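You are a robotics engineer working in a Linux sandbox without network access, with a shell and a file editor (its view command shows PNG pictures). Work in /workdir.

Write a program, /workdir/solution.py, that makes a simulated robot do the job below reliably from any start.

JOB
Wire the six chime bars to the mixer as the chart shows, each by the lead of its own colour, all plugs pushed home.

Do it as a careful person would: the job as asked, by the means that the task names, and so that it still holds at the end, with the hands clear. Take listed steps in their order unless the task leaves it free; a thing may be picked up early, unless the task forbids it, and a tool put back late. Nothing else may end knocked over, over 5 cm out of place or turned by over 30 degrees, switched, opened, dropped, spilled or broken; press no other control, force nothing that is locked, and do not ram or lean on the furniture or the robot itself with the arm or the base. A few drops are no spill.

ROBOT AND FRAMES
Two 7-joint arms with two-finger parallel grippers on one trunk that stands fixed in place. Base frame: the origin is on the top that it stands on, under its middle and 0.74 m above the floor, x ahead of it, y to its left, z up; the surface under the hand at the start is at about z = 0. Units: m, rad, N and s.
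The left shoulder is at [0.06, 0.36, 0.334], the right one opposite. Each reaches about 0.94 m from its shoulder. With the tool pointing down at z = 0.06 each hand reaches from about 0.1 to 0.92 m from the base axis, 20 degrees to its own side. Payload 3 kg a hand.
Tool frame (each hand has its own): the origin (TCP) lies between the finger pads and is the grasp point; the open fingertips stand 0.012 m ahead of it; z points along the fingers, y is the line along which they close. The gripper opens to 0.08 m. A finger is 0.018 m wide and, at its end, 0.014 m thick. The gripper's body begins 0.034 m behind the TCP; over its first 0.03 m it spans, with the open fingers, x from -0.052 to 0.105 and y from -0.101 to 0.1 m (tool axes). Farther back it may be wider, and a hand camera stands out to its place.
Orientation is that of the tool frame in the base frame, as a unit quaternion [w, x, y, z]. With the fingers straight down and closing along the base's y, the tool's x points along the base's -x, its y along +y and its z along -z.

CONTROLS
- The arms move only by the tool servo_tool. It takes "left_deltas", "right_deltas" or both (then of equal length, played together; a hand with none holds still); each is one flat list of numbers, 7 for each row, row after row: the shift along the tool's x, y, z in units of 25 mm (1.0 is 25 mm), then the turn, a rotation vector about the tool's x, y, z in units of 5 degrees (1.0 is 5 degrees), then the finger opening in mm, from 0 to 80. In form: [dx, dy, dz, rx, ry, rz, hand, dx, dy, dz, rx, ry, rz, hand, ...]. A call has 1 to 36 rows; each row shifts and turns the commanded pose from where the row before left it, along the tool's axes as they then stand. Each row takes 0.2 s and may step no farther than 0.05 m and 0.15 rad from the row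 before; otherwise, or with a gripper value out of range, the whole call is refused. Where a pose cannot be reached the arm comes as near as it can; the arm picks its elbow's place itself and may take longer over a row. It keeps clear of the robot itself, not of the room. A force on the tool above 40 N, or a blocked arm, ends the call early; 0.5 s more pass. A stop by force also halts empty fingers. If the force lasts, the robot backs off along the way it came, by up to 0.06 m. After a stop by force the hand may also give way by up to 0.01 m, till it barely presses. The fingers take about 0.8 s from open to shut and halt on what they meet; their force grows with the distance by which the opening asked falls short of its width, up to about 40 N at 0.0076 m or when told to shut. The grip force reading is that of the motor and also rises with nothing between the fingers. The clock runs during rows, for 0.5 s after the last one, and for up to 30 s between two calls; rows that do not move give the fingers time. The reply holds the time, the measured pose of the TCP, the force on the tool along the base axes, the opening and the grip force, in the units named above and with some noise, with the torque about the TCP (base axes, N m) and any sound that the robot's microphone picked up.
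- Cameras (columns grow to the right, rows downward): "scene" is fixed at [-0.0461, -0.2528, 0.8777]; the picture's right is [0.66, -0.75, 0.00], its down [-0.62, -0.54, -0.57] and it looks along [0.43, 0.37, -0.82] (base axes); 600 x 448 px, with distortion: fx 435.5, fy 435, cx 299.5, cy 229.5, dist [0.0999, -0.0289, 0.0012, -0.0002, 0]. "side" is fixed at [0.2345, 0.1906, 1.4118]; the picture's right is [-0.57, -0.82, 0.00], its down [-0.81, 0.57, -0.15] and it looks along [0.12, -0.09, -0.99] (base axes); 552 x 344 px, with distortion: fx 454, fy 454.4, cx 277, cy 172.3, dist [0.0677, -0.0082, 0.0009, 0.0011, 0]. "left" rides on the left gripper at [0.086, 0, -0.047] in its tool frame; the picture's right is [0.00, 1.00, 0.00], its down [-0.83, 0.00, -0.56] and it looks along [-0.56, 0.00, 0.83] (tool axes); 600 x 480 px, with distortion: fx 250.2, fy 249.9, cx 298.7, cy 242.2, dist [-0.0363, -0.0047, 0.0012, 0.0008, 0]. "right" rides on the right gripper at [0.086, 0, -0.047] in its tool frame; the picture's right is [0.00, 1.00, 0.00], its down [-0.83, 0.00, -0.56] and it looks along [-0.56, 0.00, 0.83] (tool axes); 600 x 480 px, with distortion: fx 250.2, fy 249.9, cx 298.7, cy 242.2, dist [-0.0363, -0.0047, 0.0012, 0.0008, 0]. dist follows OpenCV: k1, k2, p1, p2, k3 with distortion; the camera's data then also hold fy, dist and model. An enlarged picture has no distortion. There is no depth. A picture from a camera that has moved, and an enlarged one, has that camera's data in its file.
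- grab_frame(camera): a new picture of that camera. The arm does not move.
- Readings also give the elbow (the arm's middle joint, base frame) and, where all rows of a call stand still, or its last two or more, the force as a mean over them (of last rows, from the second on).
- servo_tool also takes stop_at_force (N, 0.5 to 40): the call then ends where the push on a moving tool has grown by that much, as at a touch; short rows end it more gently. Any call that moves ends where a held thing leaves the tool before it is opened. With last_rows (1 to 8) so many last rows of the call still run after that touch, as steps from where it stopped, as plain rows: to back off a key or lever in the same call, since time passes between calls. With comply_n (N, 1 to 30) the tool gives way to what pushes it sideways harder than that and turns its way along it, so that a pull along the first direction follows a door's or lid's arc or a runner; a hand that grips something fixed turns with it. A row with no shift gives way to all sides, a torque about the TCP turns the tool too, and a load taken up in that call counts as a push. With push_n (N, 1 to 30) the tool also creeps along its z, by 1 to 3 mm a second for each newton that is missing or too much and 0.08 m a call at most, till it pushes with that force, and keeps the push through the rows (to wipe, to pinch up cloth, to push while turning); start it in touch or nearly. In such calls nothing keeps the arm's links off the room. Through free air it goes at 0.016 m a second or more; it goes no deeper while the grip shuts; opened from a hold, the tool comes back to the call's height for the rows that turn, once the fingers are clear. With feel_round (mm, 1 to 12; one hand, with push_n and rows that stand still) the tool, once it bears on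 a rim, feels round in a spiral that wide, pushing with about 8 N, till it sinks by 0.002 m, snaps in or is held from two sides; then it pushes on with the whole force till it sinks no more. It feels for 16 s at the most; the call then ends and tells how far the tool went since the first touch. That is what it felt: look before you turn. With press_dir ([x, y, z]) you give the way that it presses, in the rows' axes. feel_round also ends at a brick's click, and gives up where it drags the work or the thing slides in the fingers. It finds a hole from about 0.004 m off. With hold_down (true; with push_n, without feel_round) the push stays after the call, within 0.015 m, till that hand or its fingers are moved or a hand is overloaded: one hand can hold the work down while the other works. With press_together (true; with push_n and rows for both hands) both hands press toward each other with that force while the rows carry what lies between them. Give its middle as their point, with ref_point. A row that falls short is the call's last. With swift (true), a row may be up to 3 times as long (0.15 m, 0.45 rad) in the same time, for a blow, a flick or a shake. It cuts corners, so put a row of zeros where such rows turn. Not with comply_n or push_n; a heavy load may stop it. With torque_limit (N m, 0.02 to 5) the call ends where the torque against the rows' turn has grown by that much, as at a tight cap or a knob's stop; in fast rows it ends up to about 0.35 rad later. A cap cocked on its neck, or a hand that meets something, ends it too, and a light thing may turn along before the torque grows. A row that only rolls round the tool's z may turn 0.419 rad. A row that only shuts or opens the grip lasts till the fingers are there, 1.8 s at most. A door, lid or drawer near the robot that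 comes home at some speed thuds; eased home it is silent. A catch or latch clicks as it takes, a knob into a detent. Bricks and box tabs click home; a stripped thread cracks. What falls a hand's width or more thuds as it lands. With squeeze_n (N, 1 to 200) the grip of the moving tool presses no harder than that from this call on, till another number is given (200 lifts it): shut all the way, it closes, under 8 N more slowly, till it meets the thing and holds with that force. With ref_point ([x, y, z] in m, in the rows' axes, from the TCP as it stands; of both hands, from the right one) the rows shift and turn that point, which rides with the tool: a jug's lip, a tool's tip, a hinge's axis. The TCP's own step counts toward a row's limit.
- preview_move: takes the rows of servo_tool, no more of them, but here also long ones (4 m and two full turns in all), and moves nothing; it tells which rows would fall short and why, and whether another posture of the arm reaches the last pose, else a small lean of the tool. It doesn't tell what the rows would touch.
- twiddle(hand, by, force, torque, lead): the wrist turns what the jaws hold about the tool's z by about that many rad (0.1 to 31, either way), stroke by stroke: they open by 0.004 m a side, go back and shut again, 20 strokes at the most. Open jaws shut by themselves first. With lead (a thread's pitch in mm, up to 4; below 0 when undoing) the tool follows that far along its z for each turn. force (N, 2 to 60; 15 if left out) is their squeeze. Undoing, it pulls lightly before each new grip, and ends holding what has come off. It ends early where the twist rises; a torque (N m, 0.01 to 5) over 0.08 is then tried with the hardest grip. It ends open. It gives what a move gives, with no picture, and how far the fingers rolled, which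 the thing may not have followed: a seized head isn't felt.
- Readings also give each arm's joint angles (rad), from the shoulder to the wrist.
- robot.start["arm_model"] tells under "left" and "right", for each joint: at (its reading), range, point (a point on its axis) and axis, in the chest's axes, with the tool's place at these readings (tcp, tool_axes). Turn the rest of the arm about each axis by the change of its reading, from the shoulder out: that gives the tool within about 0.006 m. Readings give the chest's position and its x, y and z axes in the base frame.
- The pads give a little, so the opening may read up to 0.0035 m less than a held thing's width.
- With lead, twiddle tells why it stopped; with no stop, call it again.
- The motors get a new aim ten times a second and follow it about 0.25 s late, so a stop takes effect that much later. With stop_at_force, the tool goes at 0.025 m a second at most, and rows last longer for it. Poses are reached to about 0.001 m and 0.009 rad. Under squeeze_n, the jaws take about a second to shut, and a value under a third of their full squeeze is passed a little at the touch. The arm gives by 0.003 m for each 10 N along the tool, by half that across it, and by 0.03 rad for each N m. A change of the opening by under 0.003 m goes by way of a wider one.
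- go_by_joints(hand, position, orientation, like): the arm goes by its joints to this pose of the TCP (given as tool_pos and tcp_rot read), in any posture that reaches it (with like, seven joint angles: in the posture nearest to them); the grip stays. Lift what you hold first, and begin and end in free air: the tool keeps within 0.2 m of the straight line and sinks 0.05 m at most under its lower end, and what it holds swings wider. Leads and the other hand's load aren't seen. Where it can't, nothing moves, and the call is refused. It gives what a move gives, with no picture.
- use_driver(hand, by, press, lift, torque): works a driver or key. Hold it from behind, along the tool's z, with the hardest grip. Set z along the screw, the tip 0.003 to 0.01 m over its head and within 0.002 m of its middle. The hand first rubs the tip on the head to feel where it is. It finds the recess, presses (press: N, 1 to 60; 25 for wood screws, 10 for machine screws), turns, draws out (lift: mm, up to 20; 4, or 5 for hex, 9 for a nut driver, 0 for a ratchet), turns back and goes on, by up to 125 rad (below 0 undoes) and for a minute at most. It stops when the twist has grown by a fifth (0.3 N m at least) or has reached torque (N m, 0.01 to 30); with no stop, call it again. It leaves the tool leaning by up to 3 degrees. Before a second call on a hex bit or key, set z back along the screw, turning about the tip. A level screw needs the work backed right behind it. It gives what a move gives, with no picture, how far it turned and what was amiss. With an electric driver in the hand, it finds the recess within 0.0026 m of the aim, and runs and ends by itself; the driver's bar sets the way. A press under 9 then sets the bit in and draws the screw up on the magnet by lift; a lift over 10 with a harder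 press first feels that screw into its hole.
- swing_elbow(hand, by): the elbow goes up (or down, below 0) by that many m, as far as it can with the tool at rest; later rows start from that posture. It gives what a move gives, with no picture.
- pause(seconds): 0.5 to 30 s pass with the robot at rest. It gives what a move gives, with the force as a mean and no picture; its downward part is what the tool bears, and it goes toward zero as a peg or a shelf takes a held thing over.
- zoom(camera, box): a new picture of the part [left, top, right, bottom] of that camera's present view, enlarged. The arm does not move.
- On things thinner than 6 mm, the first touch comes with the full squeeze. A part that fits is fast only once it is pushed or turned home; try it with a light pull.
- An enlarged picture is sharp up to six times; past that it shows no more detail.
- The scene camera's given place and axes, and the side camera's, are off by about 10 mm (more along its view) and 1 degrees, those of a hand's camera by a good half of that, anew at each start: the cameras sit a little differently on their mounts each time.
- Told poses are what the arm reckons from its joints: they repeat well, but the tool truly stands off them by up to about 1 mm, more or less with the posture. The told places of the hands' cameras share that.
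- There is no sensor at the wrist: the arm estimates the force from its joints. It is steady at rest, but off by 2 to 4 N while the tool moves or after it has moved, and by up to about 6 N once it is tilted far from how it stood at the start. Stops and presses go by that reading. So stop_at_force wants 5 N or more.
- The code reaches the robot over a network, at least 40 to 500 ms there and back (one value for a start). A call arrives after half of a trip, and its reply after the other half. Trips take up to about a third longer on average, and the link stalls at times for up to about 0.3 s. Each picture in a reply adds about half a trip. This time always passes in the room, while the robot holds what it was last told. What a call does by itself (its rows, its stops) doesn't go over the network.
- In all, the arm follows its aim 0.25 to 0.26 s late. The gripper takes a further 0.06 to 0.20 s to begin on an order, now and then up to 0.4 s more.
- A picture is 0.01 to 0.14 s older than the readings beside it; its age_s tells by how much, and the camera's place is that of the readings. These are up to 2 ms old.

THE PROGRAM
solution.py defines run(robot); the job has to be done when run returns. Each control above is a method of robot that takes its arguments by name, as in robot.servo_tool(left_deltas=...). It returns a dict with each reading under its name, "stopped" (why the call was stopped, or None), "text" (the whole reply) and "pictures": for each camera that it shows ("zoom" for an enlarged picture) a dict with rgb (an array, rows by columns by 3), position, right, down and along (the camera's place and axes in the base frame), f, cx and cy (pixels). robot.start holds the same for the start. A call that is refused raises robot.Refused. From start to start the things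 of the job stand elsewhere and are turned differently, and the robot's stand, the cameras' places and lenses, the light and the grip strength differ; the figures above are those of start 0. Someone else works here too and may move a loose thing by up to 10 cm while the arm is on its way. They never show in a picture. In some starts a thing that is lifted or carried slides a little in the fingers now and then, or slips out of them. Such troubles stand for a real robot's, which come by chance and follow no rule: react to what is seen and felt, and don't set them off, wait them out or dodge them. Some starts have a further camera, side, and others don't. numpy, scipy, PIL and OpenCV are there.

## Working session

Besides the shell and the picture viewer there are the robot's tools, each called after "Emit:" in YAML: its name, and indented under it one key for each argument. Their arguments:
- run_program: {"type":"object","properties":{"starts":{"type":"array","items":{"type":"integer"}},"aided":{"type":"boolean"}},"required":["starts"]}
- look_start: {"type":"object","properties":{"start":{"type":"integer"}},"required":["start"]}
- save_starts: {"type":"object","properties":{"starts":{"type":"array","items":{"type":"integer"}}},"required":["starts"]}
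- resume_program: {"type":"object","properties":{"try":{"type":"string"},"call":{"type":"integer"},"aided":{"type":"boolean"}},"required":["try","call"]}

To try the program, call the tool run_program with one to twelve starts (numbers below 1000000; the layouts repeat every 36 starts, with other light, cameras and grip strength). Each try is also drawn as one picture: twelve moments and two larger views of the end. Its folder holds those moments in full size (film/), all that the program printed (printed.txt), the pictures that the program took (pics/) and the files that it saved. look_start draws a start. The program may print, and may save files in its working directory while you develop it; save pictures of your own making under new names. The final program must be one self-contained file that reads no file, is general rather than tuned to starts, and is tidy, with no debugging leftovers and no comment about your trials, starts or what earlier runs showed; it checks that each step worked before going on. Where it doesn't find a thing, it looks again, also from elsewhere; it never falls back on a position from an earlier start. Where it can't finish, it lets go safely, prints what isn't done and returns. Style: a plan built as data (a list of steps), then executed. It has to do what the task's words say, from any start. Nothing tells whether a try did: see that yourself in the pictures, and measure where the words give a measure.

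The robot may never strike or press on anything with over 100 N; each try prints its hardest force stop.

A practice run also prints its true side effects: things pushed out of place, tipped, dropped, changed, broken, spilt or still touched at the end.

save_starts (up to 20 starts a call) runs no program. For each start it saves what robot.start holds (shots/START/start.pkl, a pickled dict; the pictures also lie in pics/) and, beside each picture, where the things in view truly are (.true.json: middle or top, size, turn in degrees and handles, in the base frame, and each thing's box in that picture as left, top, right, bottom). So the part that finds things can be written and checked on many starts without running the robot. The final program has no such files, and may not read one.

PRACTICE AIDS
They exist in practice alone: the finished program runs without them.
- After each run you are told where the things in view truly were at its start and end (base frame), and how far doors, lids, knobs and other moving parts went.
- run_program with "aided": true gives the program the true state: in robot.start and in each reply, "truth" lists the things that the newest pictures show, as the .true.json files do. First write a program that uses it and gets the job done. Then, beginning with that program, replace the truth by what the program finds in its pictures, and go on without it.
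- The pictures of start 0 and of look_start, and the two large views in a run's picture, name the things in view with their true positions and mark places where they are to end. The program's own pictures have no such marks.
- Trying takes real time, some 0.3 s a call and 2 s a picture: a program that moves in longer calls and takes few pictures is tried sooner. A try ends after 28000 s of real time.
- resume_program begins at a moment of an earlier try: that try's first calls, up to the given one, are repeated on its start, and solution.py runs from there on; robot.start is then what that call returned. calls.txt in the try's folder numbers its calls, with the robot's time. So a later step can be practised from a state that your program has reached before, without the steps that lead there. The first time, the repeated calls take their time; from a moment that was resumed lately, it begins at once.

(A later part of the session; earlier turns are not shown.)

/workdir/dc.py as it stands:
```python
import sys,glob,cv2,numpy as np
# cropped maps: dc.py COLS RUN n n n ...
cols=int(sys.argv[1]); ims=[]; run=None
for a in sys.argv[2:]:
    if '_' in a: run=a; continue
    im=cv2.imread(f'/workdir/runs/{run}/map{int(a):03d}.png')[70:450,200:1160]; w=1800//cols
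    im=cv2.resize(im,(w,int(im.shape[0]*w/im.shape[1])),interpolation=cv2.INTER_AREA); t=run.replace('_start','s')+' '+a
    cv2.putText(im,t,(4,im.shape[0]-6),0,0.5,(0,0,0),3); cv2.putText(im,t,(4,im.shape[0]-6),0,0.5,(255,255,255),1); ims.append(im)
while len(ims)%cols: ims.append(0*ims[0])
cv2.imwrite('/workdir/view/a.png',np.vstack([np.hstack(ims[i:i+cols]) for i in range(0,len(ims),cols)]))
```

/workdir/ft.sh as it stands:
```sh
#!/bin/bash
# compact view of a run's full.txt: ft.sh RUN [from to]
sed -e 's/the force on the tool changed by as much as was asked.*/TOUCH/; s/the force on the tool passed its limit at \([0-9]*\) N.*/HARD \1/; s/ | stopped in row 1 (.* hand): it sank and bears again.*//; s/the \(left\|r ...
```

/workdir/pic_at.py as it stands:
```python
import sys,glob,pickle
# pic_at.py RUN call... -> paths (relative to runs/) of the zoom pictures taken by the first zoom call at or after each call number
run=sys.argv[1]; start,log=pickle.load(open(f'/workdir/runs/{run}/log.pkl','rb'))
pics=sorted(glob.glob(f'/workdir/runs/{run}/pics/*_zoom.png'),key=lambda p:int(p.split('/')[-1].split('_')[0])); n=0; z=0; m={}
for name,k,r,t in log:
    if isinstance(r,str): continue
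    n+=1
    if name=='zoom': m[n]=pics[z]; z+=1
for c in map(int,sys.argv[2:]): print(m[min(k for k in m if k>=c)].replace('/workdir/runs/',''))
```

```bash
cd /workdir; ./ft.sh 018_start120 | grep -v '^ ' | cut -c1-130 | head -90
```

```text
38 t=48 rake left green [-176 -172    7] at [-152 -168    6] pitch -0.00 cost 0.0 [-46   0]
48 t=64 rake left purple [-133 -297    7] at [-111 -293    6] pitch -0.00 cost 0.0 [-62   0]
58 t=82 rake left blue [-111  279    7] at [-88 275   6] pitch -0.00 cost 0.0 [-32   0]
69 t=101 rake left blue [-110 -181    7] at [ -87 -177    6] pitch -0.00 cost 0.0 [-61   0]
79 t=117 rake left yellow [ -66 -248    7] at [ -44 -244    6] pitch -0.00 cost 0.0 [-80   0]
89 t=135 rake left red [-30 -97   7] at [ -9 -84  11] pitch -0.60 cost 1.0 [-91   0]
99 t=154 rake right yellow [-21 210   7] at [ -9 196  11] pitch -0.60 cost 3.0 [-87   0]
118 t=184 plug the yellow bar right yellow [-111  217    7] at [-110  212    4] pitch -0.00 cost 1.0 [0 0]
wire the yellow lead: the fingers didn't get down beside the yellow plug
134 t=206 plug the yellow bar left yellow [-111  217    7] at [-110  212    4] pitch -0.00 cost 1.0 [0 0]
wire the yellow lead: the fingers didn't get down beside the yellow plug
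151 t=236 rake left yellow [-113  216    7] at [-85 203   6] pitch -0.00 cost 0.4 [-42   0]
162 t=258 plug the yellow bar left yellow [-130  222    7] at [-129  217    4] pitch -0.00 cost 1.0 [0 0]
wire the yellow lead: the fingers didn't get down beside the yellow plug
178 t=282 plug the yellow bar right yellow [-130  222    7] at [-129  217    4] pitch -0.00 cost 1.0 [0 0]
204 t=333 drag right yellow [-137 -180    7] at [-120  -22    1] pitch -0.00 cost 7.1 [-8 29]
wire the yellow lead: the fingers didn't get the yellow cable
218 t=355 drag right yellow [-134 -174    7] at [-115   -3    1] pitch -0.00 cost 7.6 [-20  35]
235 t=381 drag right yellow [-122  167   13] at [-122  167    1] pitch -0.00 cost 3.7 [-83 -72]
252 t=407 drag right yellow [-127 -150    7] at [-146   70    1] pitch -0.00 cost 8.0 [-21  21]
wire the yellow lead: the fingers didn't get the yellow cable
266 t=432 drag right yellow [-95 183  13] at [-95 183   1] pitch -0.00 cost 4.1 [-93 -76]
wire the yellow lead: the fingers didn't get the yellow cable
288 t=467 plug input 2 left red [-120 -108    7] at [-121 -103    4] pitch -0.00 cost 1.9 [0 0]
321 t=521 drag right red [-169  391    7] at [-158  244    1] pitch -0.00 cost 7.3 [ 0 40]
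wire the red lead: the fingers didn't get the red cable
345 t=562 drag right red [-174  393    7] at [-157  227    1] pitch -0.00 cost 8.0 [ 0 50]
wire the red lead: the fingers didn't get the red cable
369 t=603 drag right red [-163  382    7] at [-170  256    1] pitch -0.00 cost 2.5 [ 8 29]
396 t=646 drag right red [-175  412    7] at [-163  257    1] pitch -0.00 cost 5.3 [ 0 30]
wire the red lead: the fingers didn't get the red cable
420 t=686 drag right red [-174  412    7] at [-170  237    1] pitch -0.00 cost 5.2 [-8 29]
447 t=728 plug the red bar left red [-171  410    7] at [-172  405    2] pitch -0.00 cost 0.0 [0 0]
473 t=783 plug the blue bar left blue [-136 -143    7] at [-136 -138    4] pitch -0.00 cost 1.1 [0 0]
wire the blue lead: the plug was held back on its way
499 t=830 plug the blue bar left blue [-131 -157    7] at [-135 -154    2] pitch -0.00 cost 0.0 [0 0]
524 t=873 plug input 3 right blue [-150  150    7] at [-149  145    4] pitch -0.00 cost 1.0 [0 0]
wire the blue lead: the plug was held back on its way
547 t=912 plug input 3 right blue [-154  141    7] at [-151  132    4] pitch -0.00 cost 1.5 [0 0]
wire the blue lead: the plug was held back on its way
569 t=947 plug input 3 left blue [-156  148    7] at [-156  147    4] pitch -0.00 cost 1.5 [0 0]
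595 t=1000 plug the purple bar left purple [-194 -293    7] at [-193 -288    2] pitch -0.00 cost 0.0 [0 0]
620 t=1052 plug input 5 right purple [-233   36    7] at [-233   31    4] pitch -0.00 cost 1.0 [0 0]
646 t=1098 plug the green bar left green [-209 -177    7] at [-208 -172    2] pitch -0.00 cost 0.0 [0 0]
672 t=1148 plug input 6 right green [-241  169    7] at [-240  165    2] pitch -0.00 cost 0.0 [0 0]
698 t=1207 drag right orange [-224   21    7] at [-258   33    1] pitch -0.00 cost 0.6 [ 35 -61]
715 t=1236 plug the orange bar left orange [-226   26    7] at [-226   21    2] pitch -0.00 cost 0.0 [0 0]
741 t=1298 plug input 4 left orange [-241 -103    7] at [-240  -98    2] pitch -0.00 cost 0.0 [0 0]
794 t=1369 plug input 1 left yellow [ -46 -186    7] at [ -51 -187    4] pitch 0.24 cost 1.0 [0 0]
wire the yellow lead: the plug was held back on its way
816 t=1398 plug input 1 left yellow [ -51 -199    7] at [ -63 -196    2] pitch -0.00 cost 1.1 [0 0]
wire the yellow lead: the fingers didn't get down beside the yellow plug
832 t=1418 plug input 1 right yellow [ -50 -198    7] at [ -63 -196    3] pitch 0.12 cost 1.5 [0 0]
wire the yellow lead: no room for the fingers at the yellow plug
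wire the yellow lead: there is no way to get at the yellow lead
851 t=1443 rake left yellow [ -51 -198    7] at [ -43 -183    5] pitch -0.50 cost 3.3 [-12   0]
wire the yellow lead: there is no way to get at the yellow lead
wire the yellow lead: there is no way to get at the yellow lead
wire the yellow lead: there is no way to get at the yellow lead
903 t=1503 rake left yellow [ -51 -199    7] at [ -40 -184    6] pitch -0.60 cost 3.4 [-14   0]
wire the yellow lead: the left hand didn't get down to the table
wire the yellow lead: there is no way to get at the yellow lead
wire the yellow lead: there is no way to get at the yellow lead
wire the yellow lead: there is no way to get at the yellow lead
wire the yellow lead: there is no way to get at the yellow lead
Not plugged in: input 1.
real time 1729, in calls 1661
```

```bash
cd /workdir; python3 dc.py 2 018_start120 38 118 162 204 288 473 595 794
```

```text
(no output)
```

View /workdir/view/a.png

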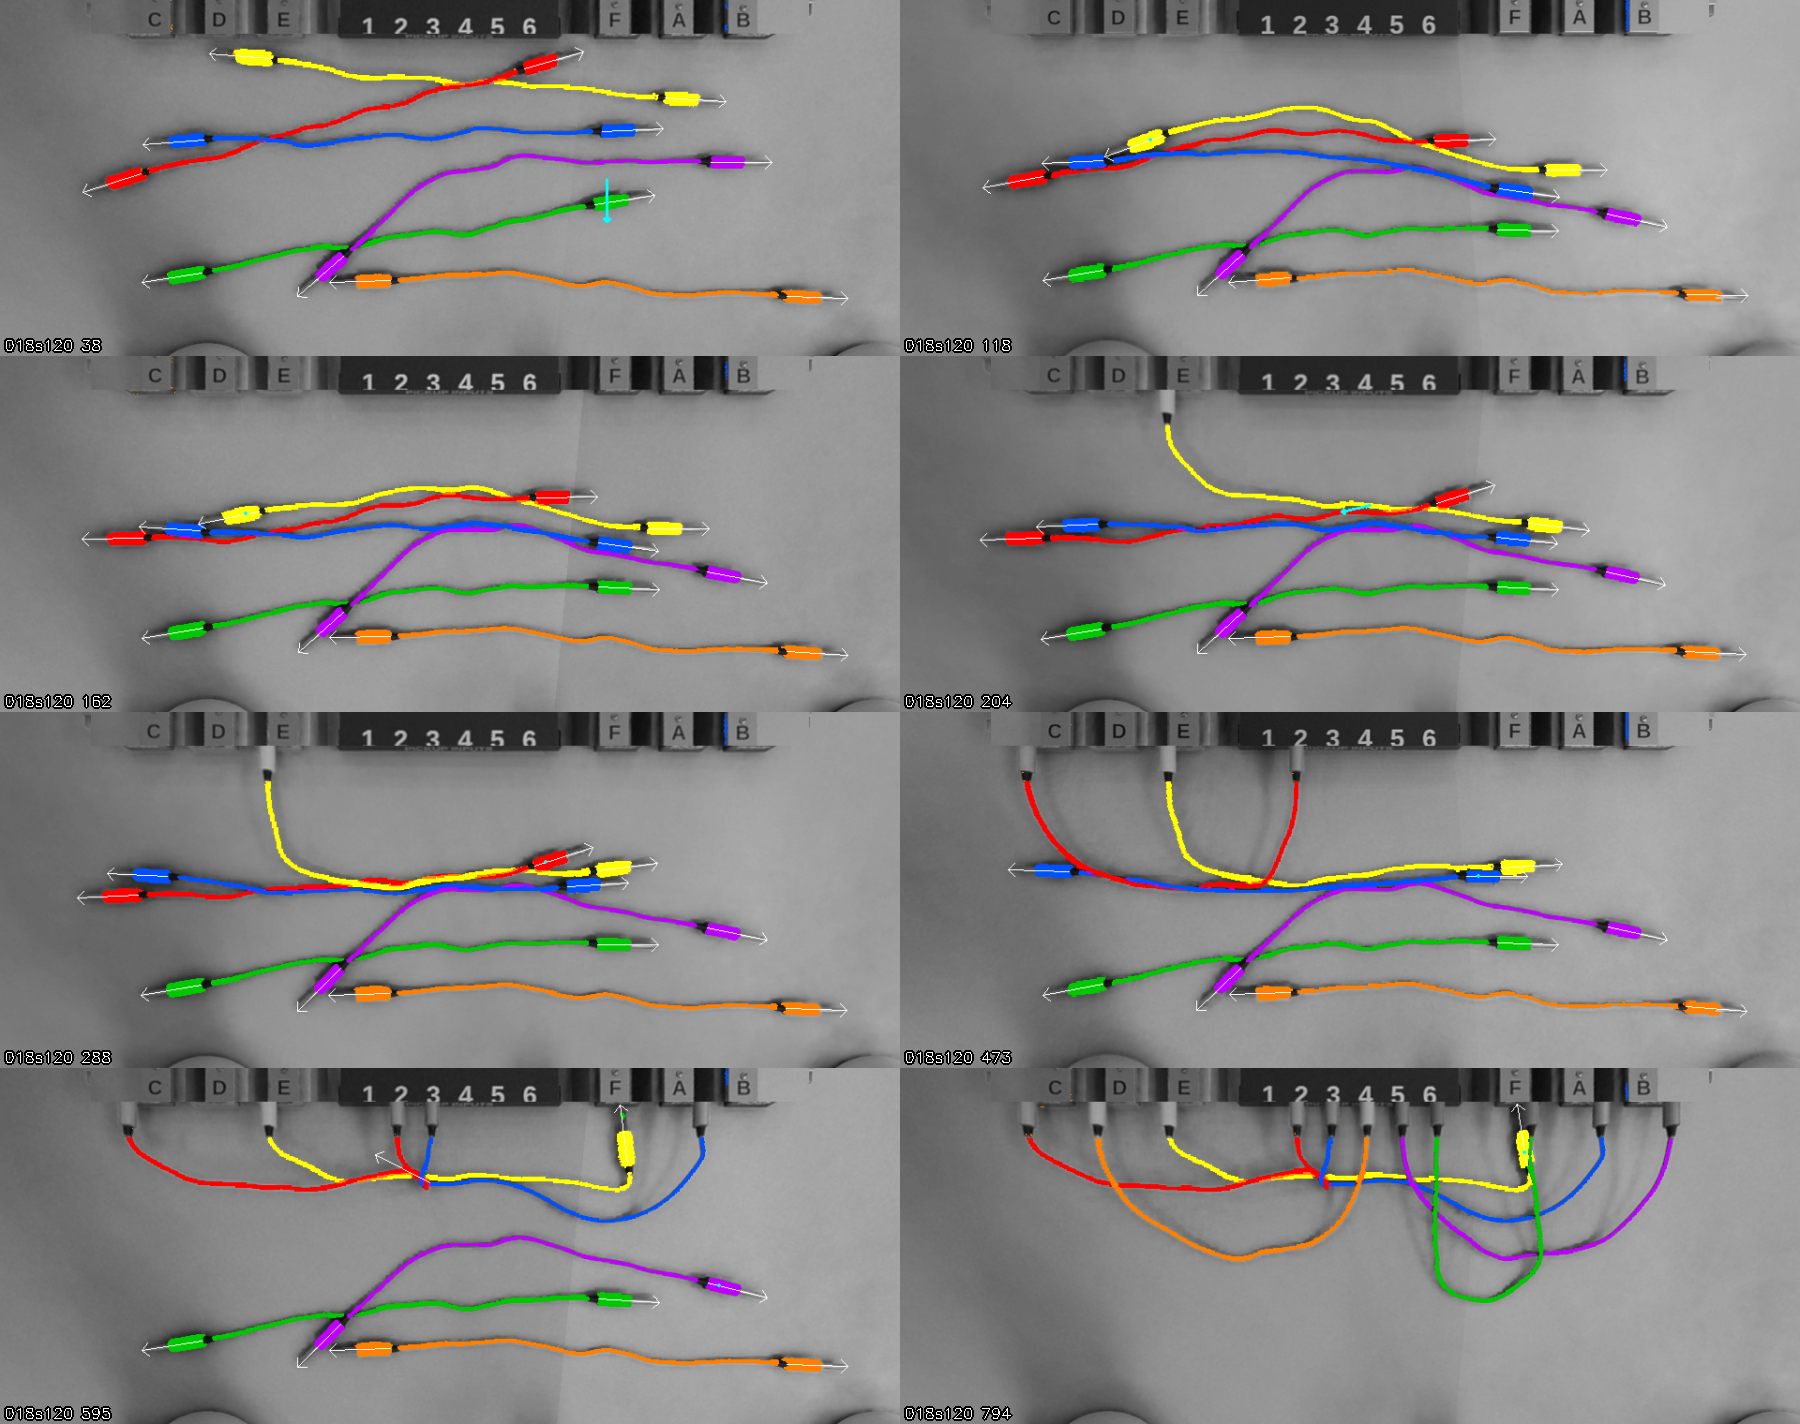

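```bash
cd /workdir; ./ft.sh 018_start108 | grep -v '^ ' | cut -c1-130 | head -32; ls runs/018_start108/map*
```

```text
38 t=46 rake right purple [-209  175    7] at [-185  171    6] pitch -0.00 cost 0.0 [-22   0]
49 t=64 rake right orange [-162 -104    7] at [-140 -100    6] pitch -0.00 cost 0.0 [-79   0]
59 t=81 rake right green [-154 -290    7] at [-129 -286    6] pitch -0.00 cost 0.0 [-63   0]
70 t=103 rake right blue [-94 184   7] at [-72 180   6] pitch -0.00 cost 0.0 [-85   0]
80 t=120 rake right purple [-224  175    7] at [-202  149    6] pitch -0.00 cost 0.9 [-26   0]
90 t=134 rake right blue [-171  173    7] at [-144  170    6] pitch -0.00 cost 0.0 [-50   0]
100 t=149 rake right blue [ -78 -260    7] at [ -55 -256    6] pitch -0.00 cost 0.0 [-102    0]
110 t=167 rake left yellow [-74 321   7] at [-52 317   6] pitch -0.00 cost 0.0 [-80   0]
122 t=190 rake left yellow [ -66 -136    7] at [ -43 -132    6] pitch -0.00 cost 0.0 [-89   0]
132 t=207 rake left green [-42 146   7] at [-17 142   8] pitch 0.25 cost 0.2 [-73   0]
142 t=228 rake right blue [-211  175    7] at [-186  149    6] pitch -0.00 cost 0.9 [-22   0]
153 t=246 rake right green [-101  157    7] at [-78 153   6] pitch -0.00 cost 0.0 [-18   0]
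163 t=259 rake right green [-109  159    7] at [-87 155   9] pitch -0.35 cost 0.3 [-36   0]
173 t=276 rake right red [-25 355   7] at [-11 277   6] pitch -0.60 cost 3.9 [-55   0]
184 t=296 rake left red [-73 354   7] at [-51 350   6] pitch -0.00 cost 0.0 [-43   0]
195 t=316 rake left red [-18 -96   7] at [-10 -48   5] pitch -0.50 cost 4.5 [-55   0]
206 t=334 rake left red [-76 -95   7] at [-54 -91   6] pitch -0.00 cost 0.0 [-43   0]
231 t=367 plug the red bar left red [-115  350    7] at [-113  345    2] pitch -0.00 cost 0.0 [0 0]
257 t=413 rake left red [-96 -67   7] at [-73 -63   6] pitch -0.00 cost 0.0 [-27   0]
267 t=428 plug input 2 left red [-114  -65    7] at [-114  -60    4] pitch -0.00 cost 1.0 [0 0]
292 t=469 plug input 1 left yellow [-144 -131    7] at [-143 -127    4] pitch -0.00 cost 1.0 [0 0]
wire the yellow lead: the fingers didn't get down beside the yellow plug
308 t=491 plug input 1 right yellow [-143 -130    7] at [-142 -125    4] pitch -0.00 cost 1.0 [0 0]
335 t=546 plug the yellow bar left yellow [-124  311    7] at [-126  306    4] pitch -0.00 cost 1.0 [0 0]
361 t=601 drag left green [-129  -53    7] at [-129   30    1] pitch -0.00 cost 2.1 [   0 -220]
378 t=634 plug input 6 right green [-138  -18    7] at [-137  -23    2] pitch -0.00 cost 0.0 [0 0]
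404 t=676 drag left green [-249 -301    7] at [-240 -279    1] pitch -0.00 cost 0.6 [29  8]
422 t=705 plug the green bar left green [-255 -292    7] at [-251 -289    2] pitch -0.00 cost 0.0 [0 0]
447 t=755 drag left blue [-183   94    7] at [-198   80    1] pitch -0.00 cost 1.0 [ 45 -78]
465 t=786 plug input 3 right blue [-207  121    7] at [-203  118    2] pitch -0.00 cost 0.4 [0 0]
491 t=832 drag right blue [-132  -68    7] at [-101 -122    1] pitch -0.00 cost 2.5 [-120  208]
508 t=864 plug the blue bar right blue [-117  -58    7] at [-123  -52    2] pitch -0.00 cost 0.5 [0 0]
runs/018_start108/map038.png
runs/018_start108/map049.png
runs/018_start108/map059.png
runs/018_start108/map070.png
runs/018_start108/map080.png
runs/018_start108/map090.png
runs/018_start108/map100.png
runs/018_start108/map110.png
runs/018_start108/map122.png
runs/018_start108/map132.png
runs/018_start108/map142.png
runs/018_start108/map153.png
runs/018_start108/map163.png
runs/018_start108/map173.png
runs/018_start108/map184.png
runs/018_start108/map195.png
runs/018_start108/map206.png
runs/018_start108/map231.png
runs/018_start108/map257.png
runs/018_start108/map267.png
runs/018_start108/map292.png
runs/018_start108/map308.png
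runs/018_start108/map335.png
runs/018_start108/map361.png
runs/018_start108/map378.png
runs/018_start108/map404.png
runs/018_start108/map422.png
runs/018_start108/map447.png
runs/018_start108/map465.png
runs/018_start108/map491.png
runs/018_start108/map508.png
runs/018_start108/map819.png
runs/018_start108/map845.png
runs/018_start108/map863.png
runs/018_start108/map880.png
runs/018_start108/map897.png
runs/018_start108/map923.png
runs/018_start108/map948.png
```

```bash
cd /workdir; python3 dc.py 2 018_start108 38 231 335 361 378 404 422 447 491 819
```

```text
(no output)
```

View /workdir/view/a.png

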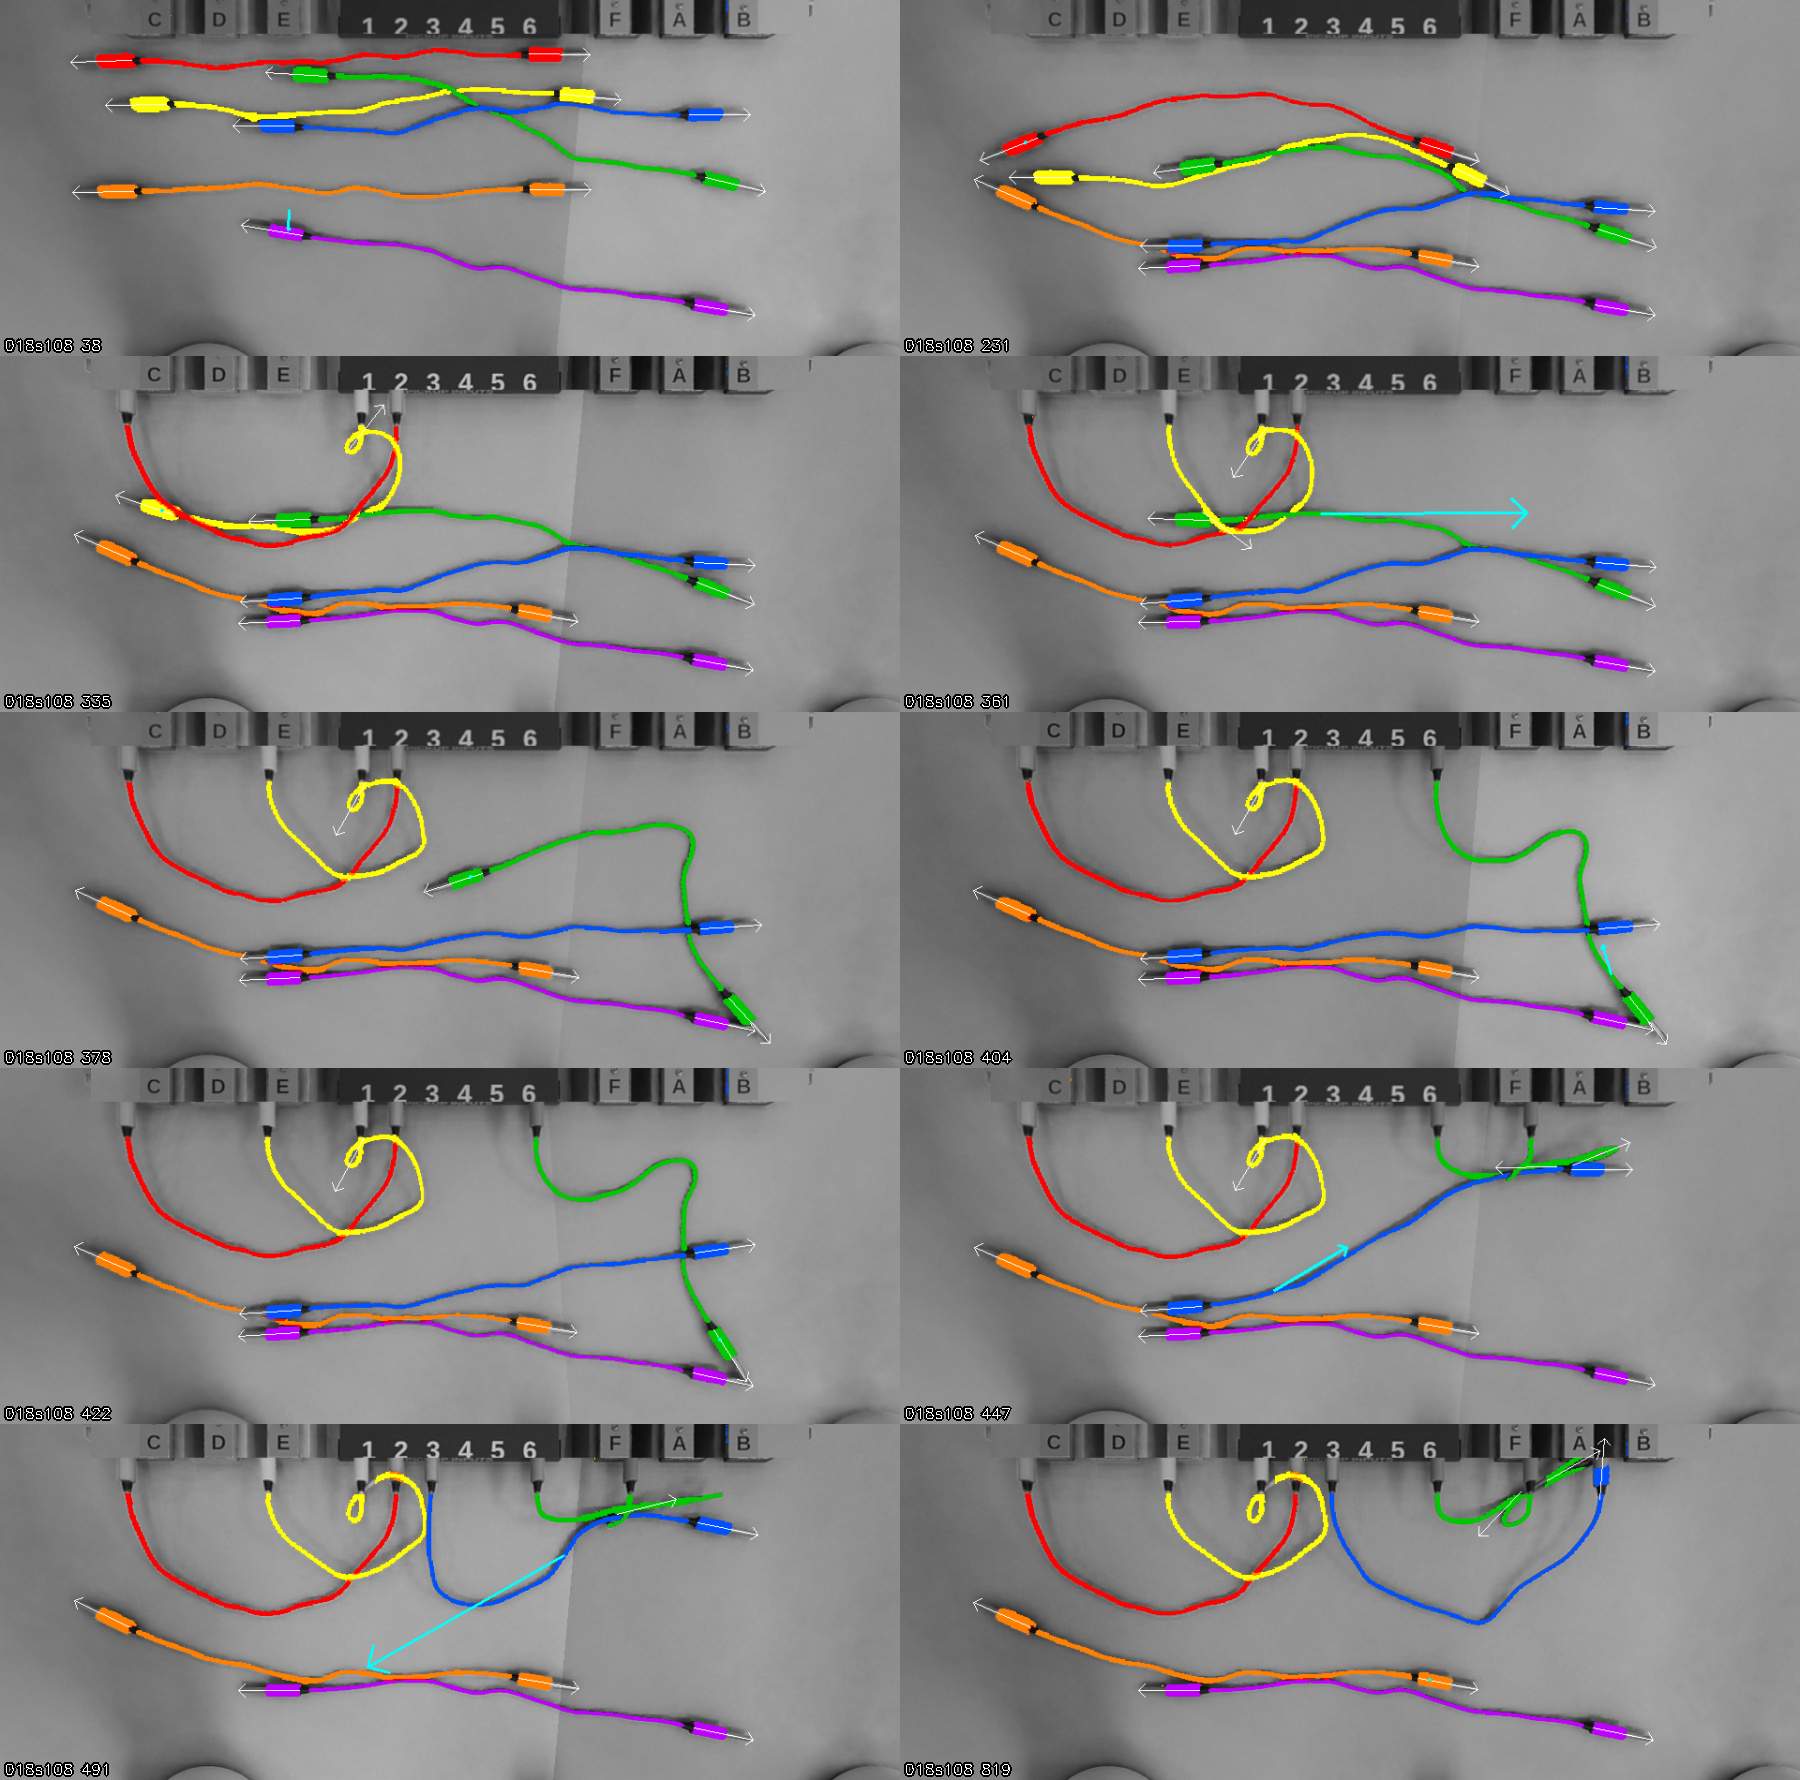

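```bash
cd /workdir; ./ft.sh 018_start108 508 560; ls runs/018_start108/dbg5[0-4]*jpg; ls runs/018_start108/film | head -20
```

```text
508 t=864 plug the blue bar right blue [-117  -58    7] at [-123  -52    2] pitch -0.00 cost 0.5 [0 0]
  513 close blue [342.2  41.3   4.2] [ 0.703 -0.711  0.011] score 0.89
  grip [0.3387 0.0448 0.0139] 0.024 0.0 short 0.0002
  521 held blue [-3.9 -0.2  8.6] [-1.     0.001 -0.01 ] score 0.82
   was [-4.5 -0.   7.1] scores 0.82 0.84 width 0.013
  # 525 898.2 went [0.0301, 0.0001, 0.0]
  mouth [-0.  -0.3 -0.7] gap 0.0015 [30.7  0.  -0.1] False
  528 seated blue [ 439.1 -150.4   35. ] [1. 0. 0.] score 0.61
  seated [-3. -0. -0.]
  # 533 925.0 went [0.0009, 0.0002, 0.0]
  536 seated blue [ 439.5 -150.3   35.1] [ 1.    -0.002  0.005] score 0.61
  seated [-2.6  0.1  0.1]
  # 541 951.9 went [0.0006, -0.0001, 0.0002]
  544 seated blue [ 439.2 -150.8   35.1] [1.    0.007 0.005] score 0.59
  seated [-2.9 -0.4  0.1]
  # 549 978.8 went [0.0006, -0.0003, 0.0001]
  552 seated blue [ 439.5 -150.8   35.1] [1.    0.008 0.006] score 0.56
  seated [-2.6 -0.4  0.1]
  # 557 1005.6 went [0.0006, 0.0, 0.0001]
  560 seated blue [ 439.5 -150.8   35.1] [1.    0.003 0.005] score 0.56
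  seated [-2.6 -0.4  0.1]
runs/018_start108/dbg513_close.jpg
runs/018_start108/dbg521_held.jpg
runs/018_start108/dbg528_seated.jpg
runs/018_start108/dbg536_seated.jpg
runs/018_start108/dbg544_seated.jpg
00_0s.png
01_76s.png
02_193s.png
03_380s.png
04_658s.png
05_903s.png
06_1391s.png
07_1927s.png
08_2373s.png
09_2792s.png
10_3441s.png
11_3861s.png
```

```bash
cd /workdir; python3 pic_at.py 018_start108 523; python3 - <<'E'
import cv2,subprocess,numpy as np
p=subprocess.check_output('python3 pic_at.py 018_start108 523',shell=True).decode().split()[-1]
a=cv2.imread(p if p.startswith('/') else 'runs/'+p); b=cv2.imread('runs/018_start108/dbg536_seated.jpg')
cv2.imwrite('view/a.png',np.hstack([cv2.resize(a,(500,400)),b]))
E
```

```text
018_start108/pics/578_zoom.png
```

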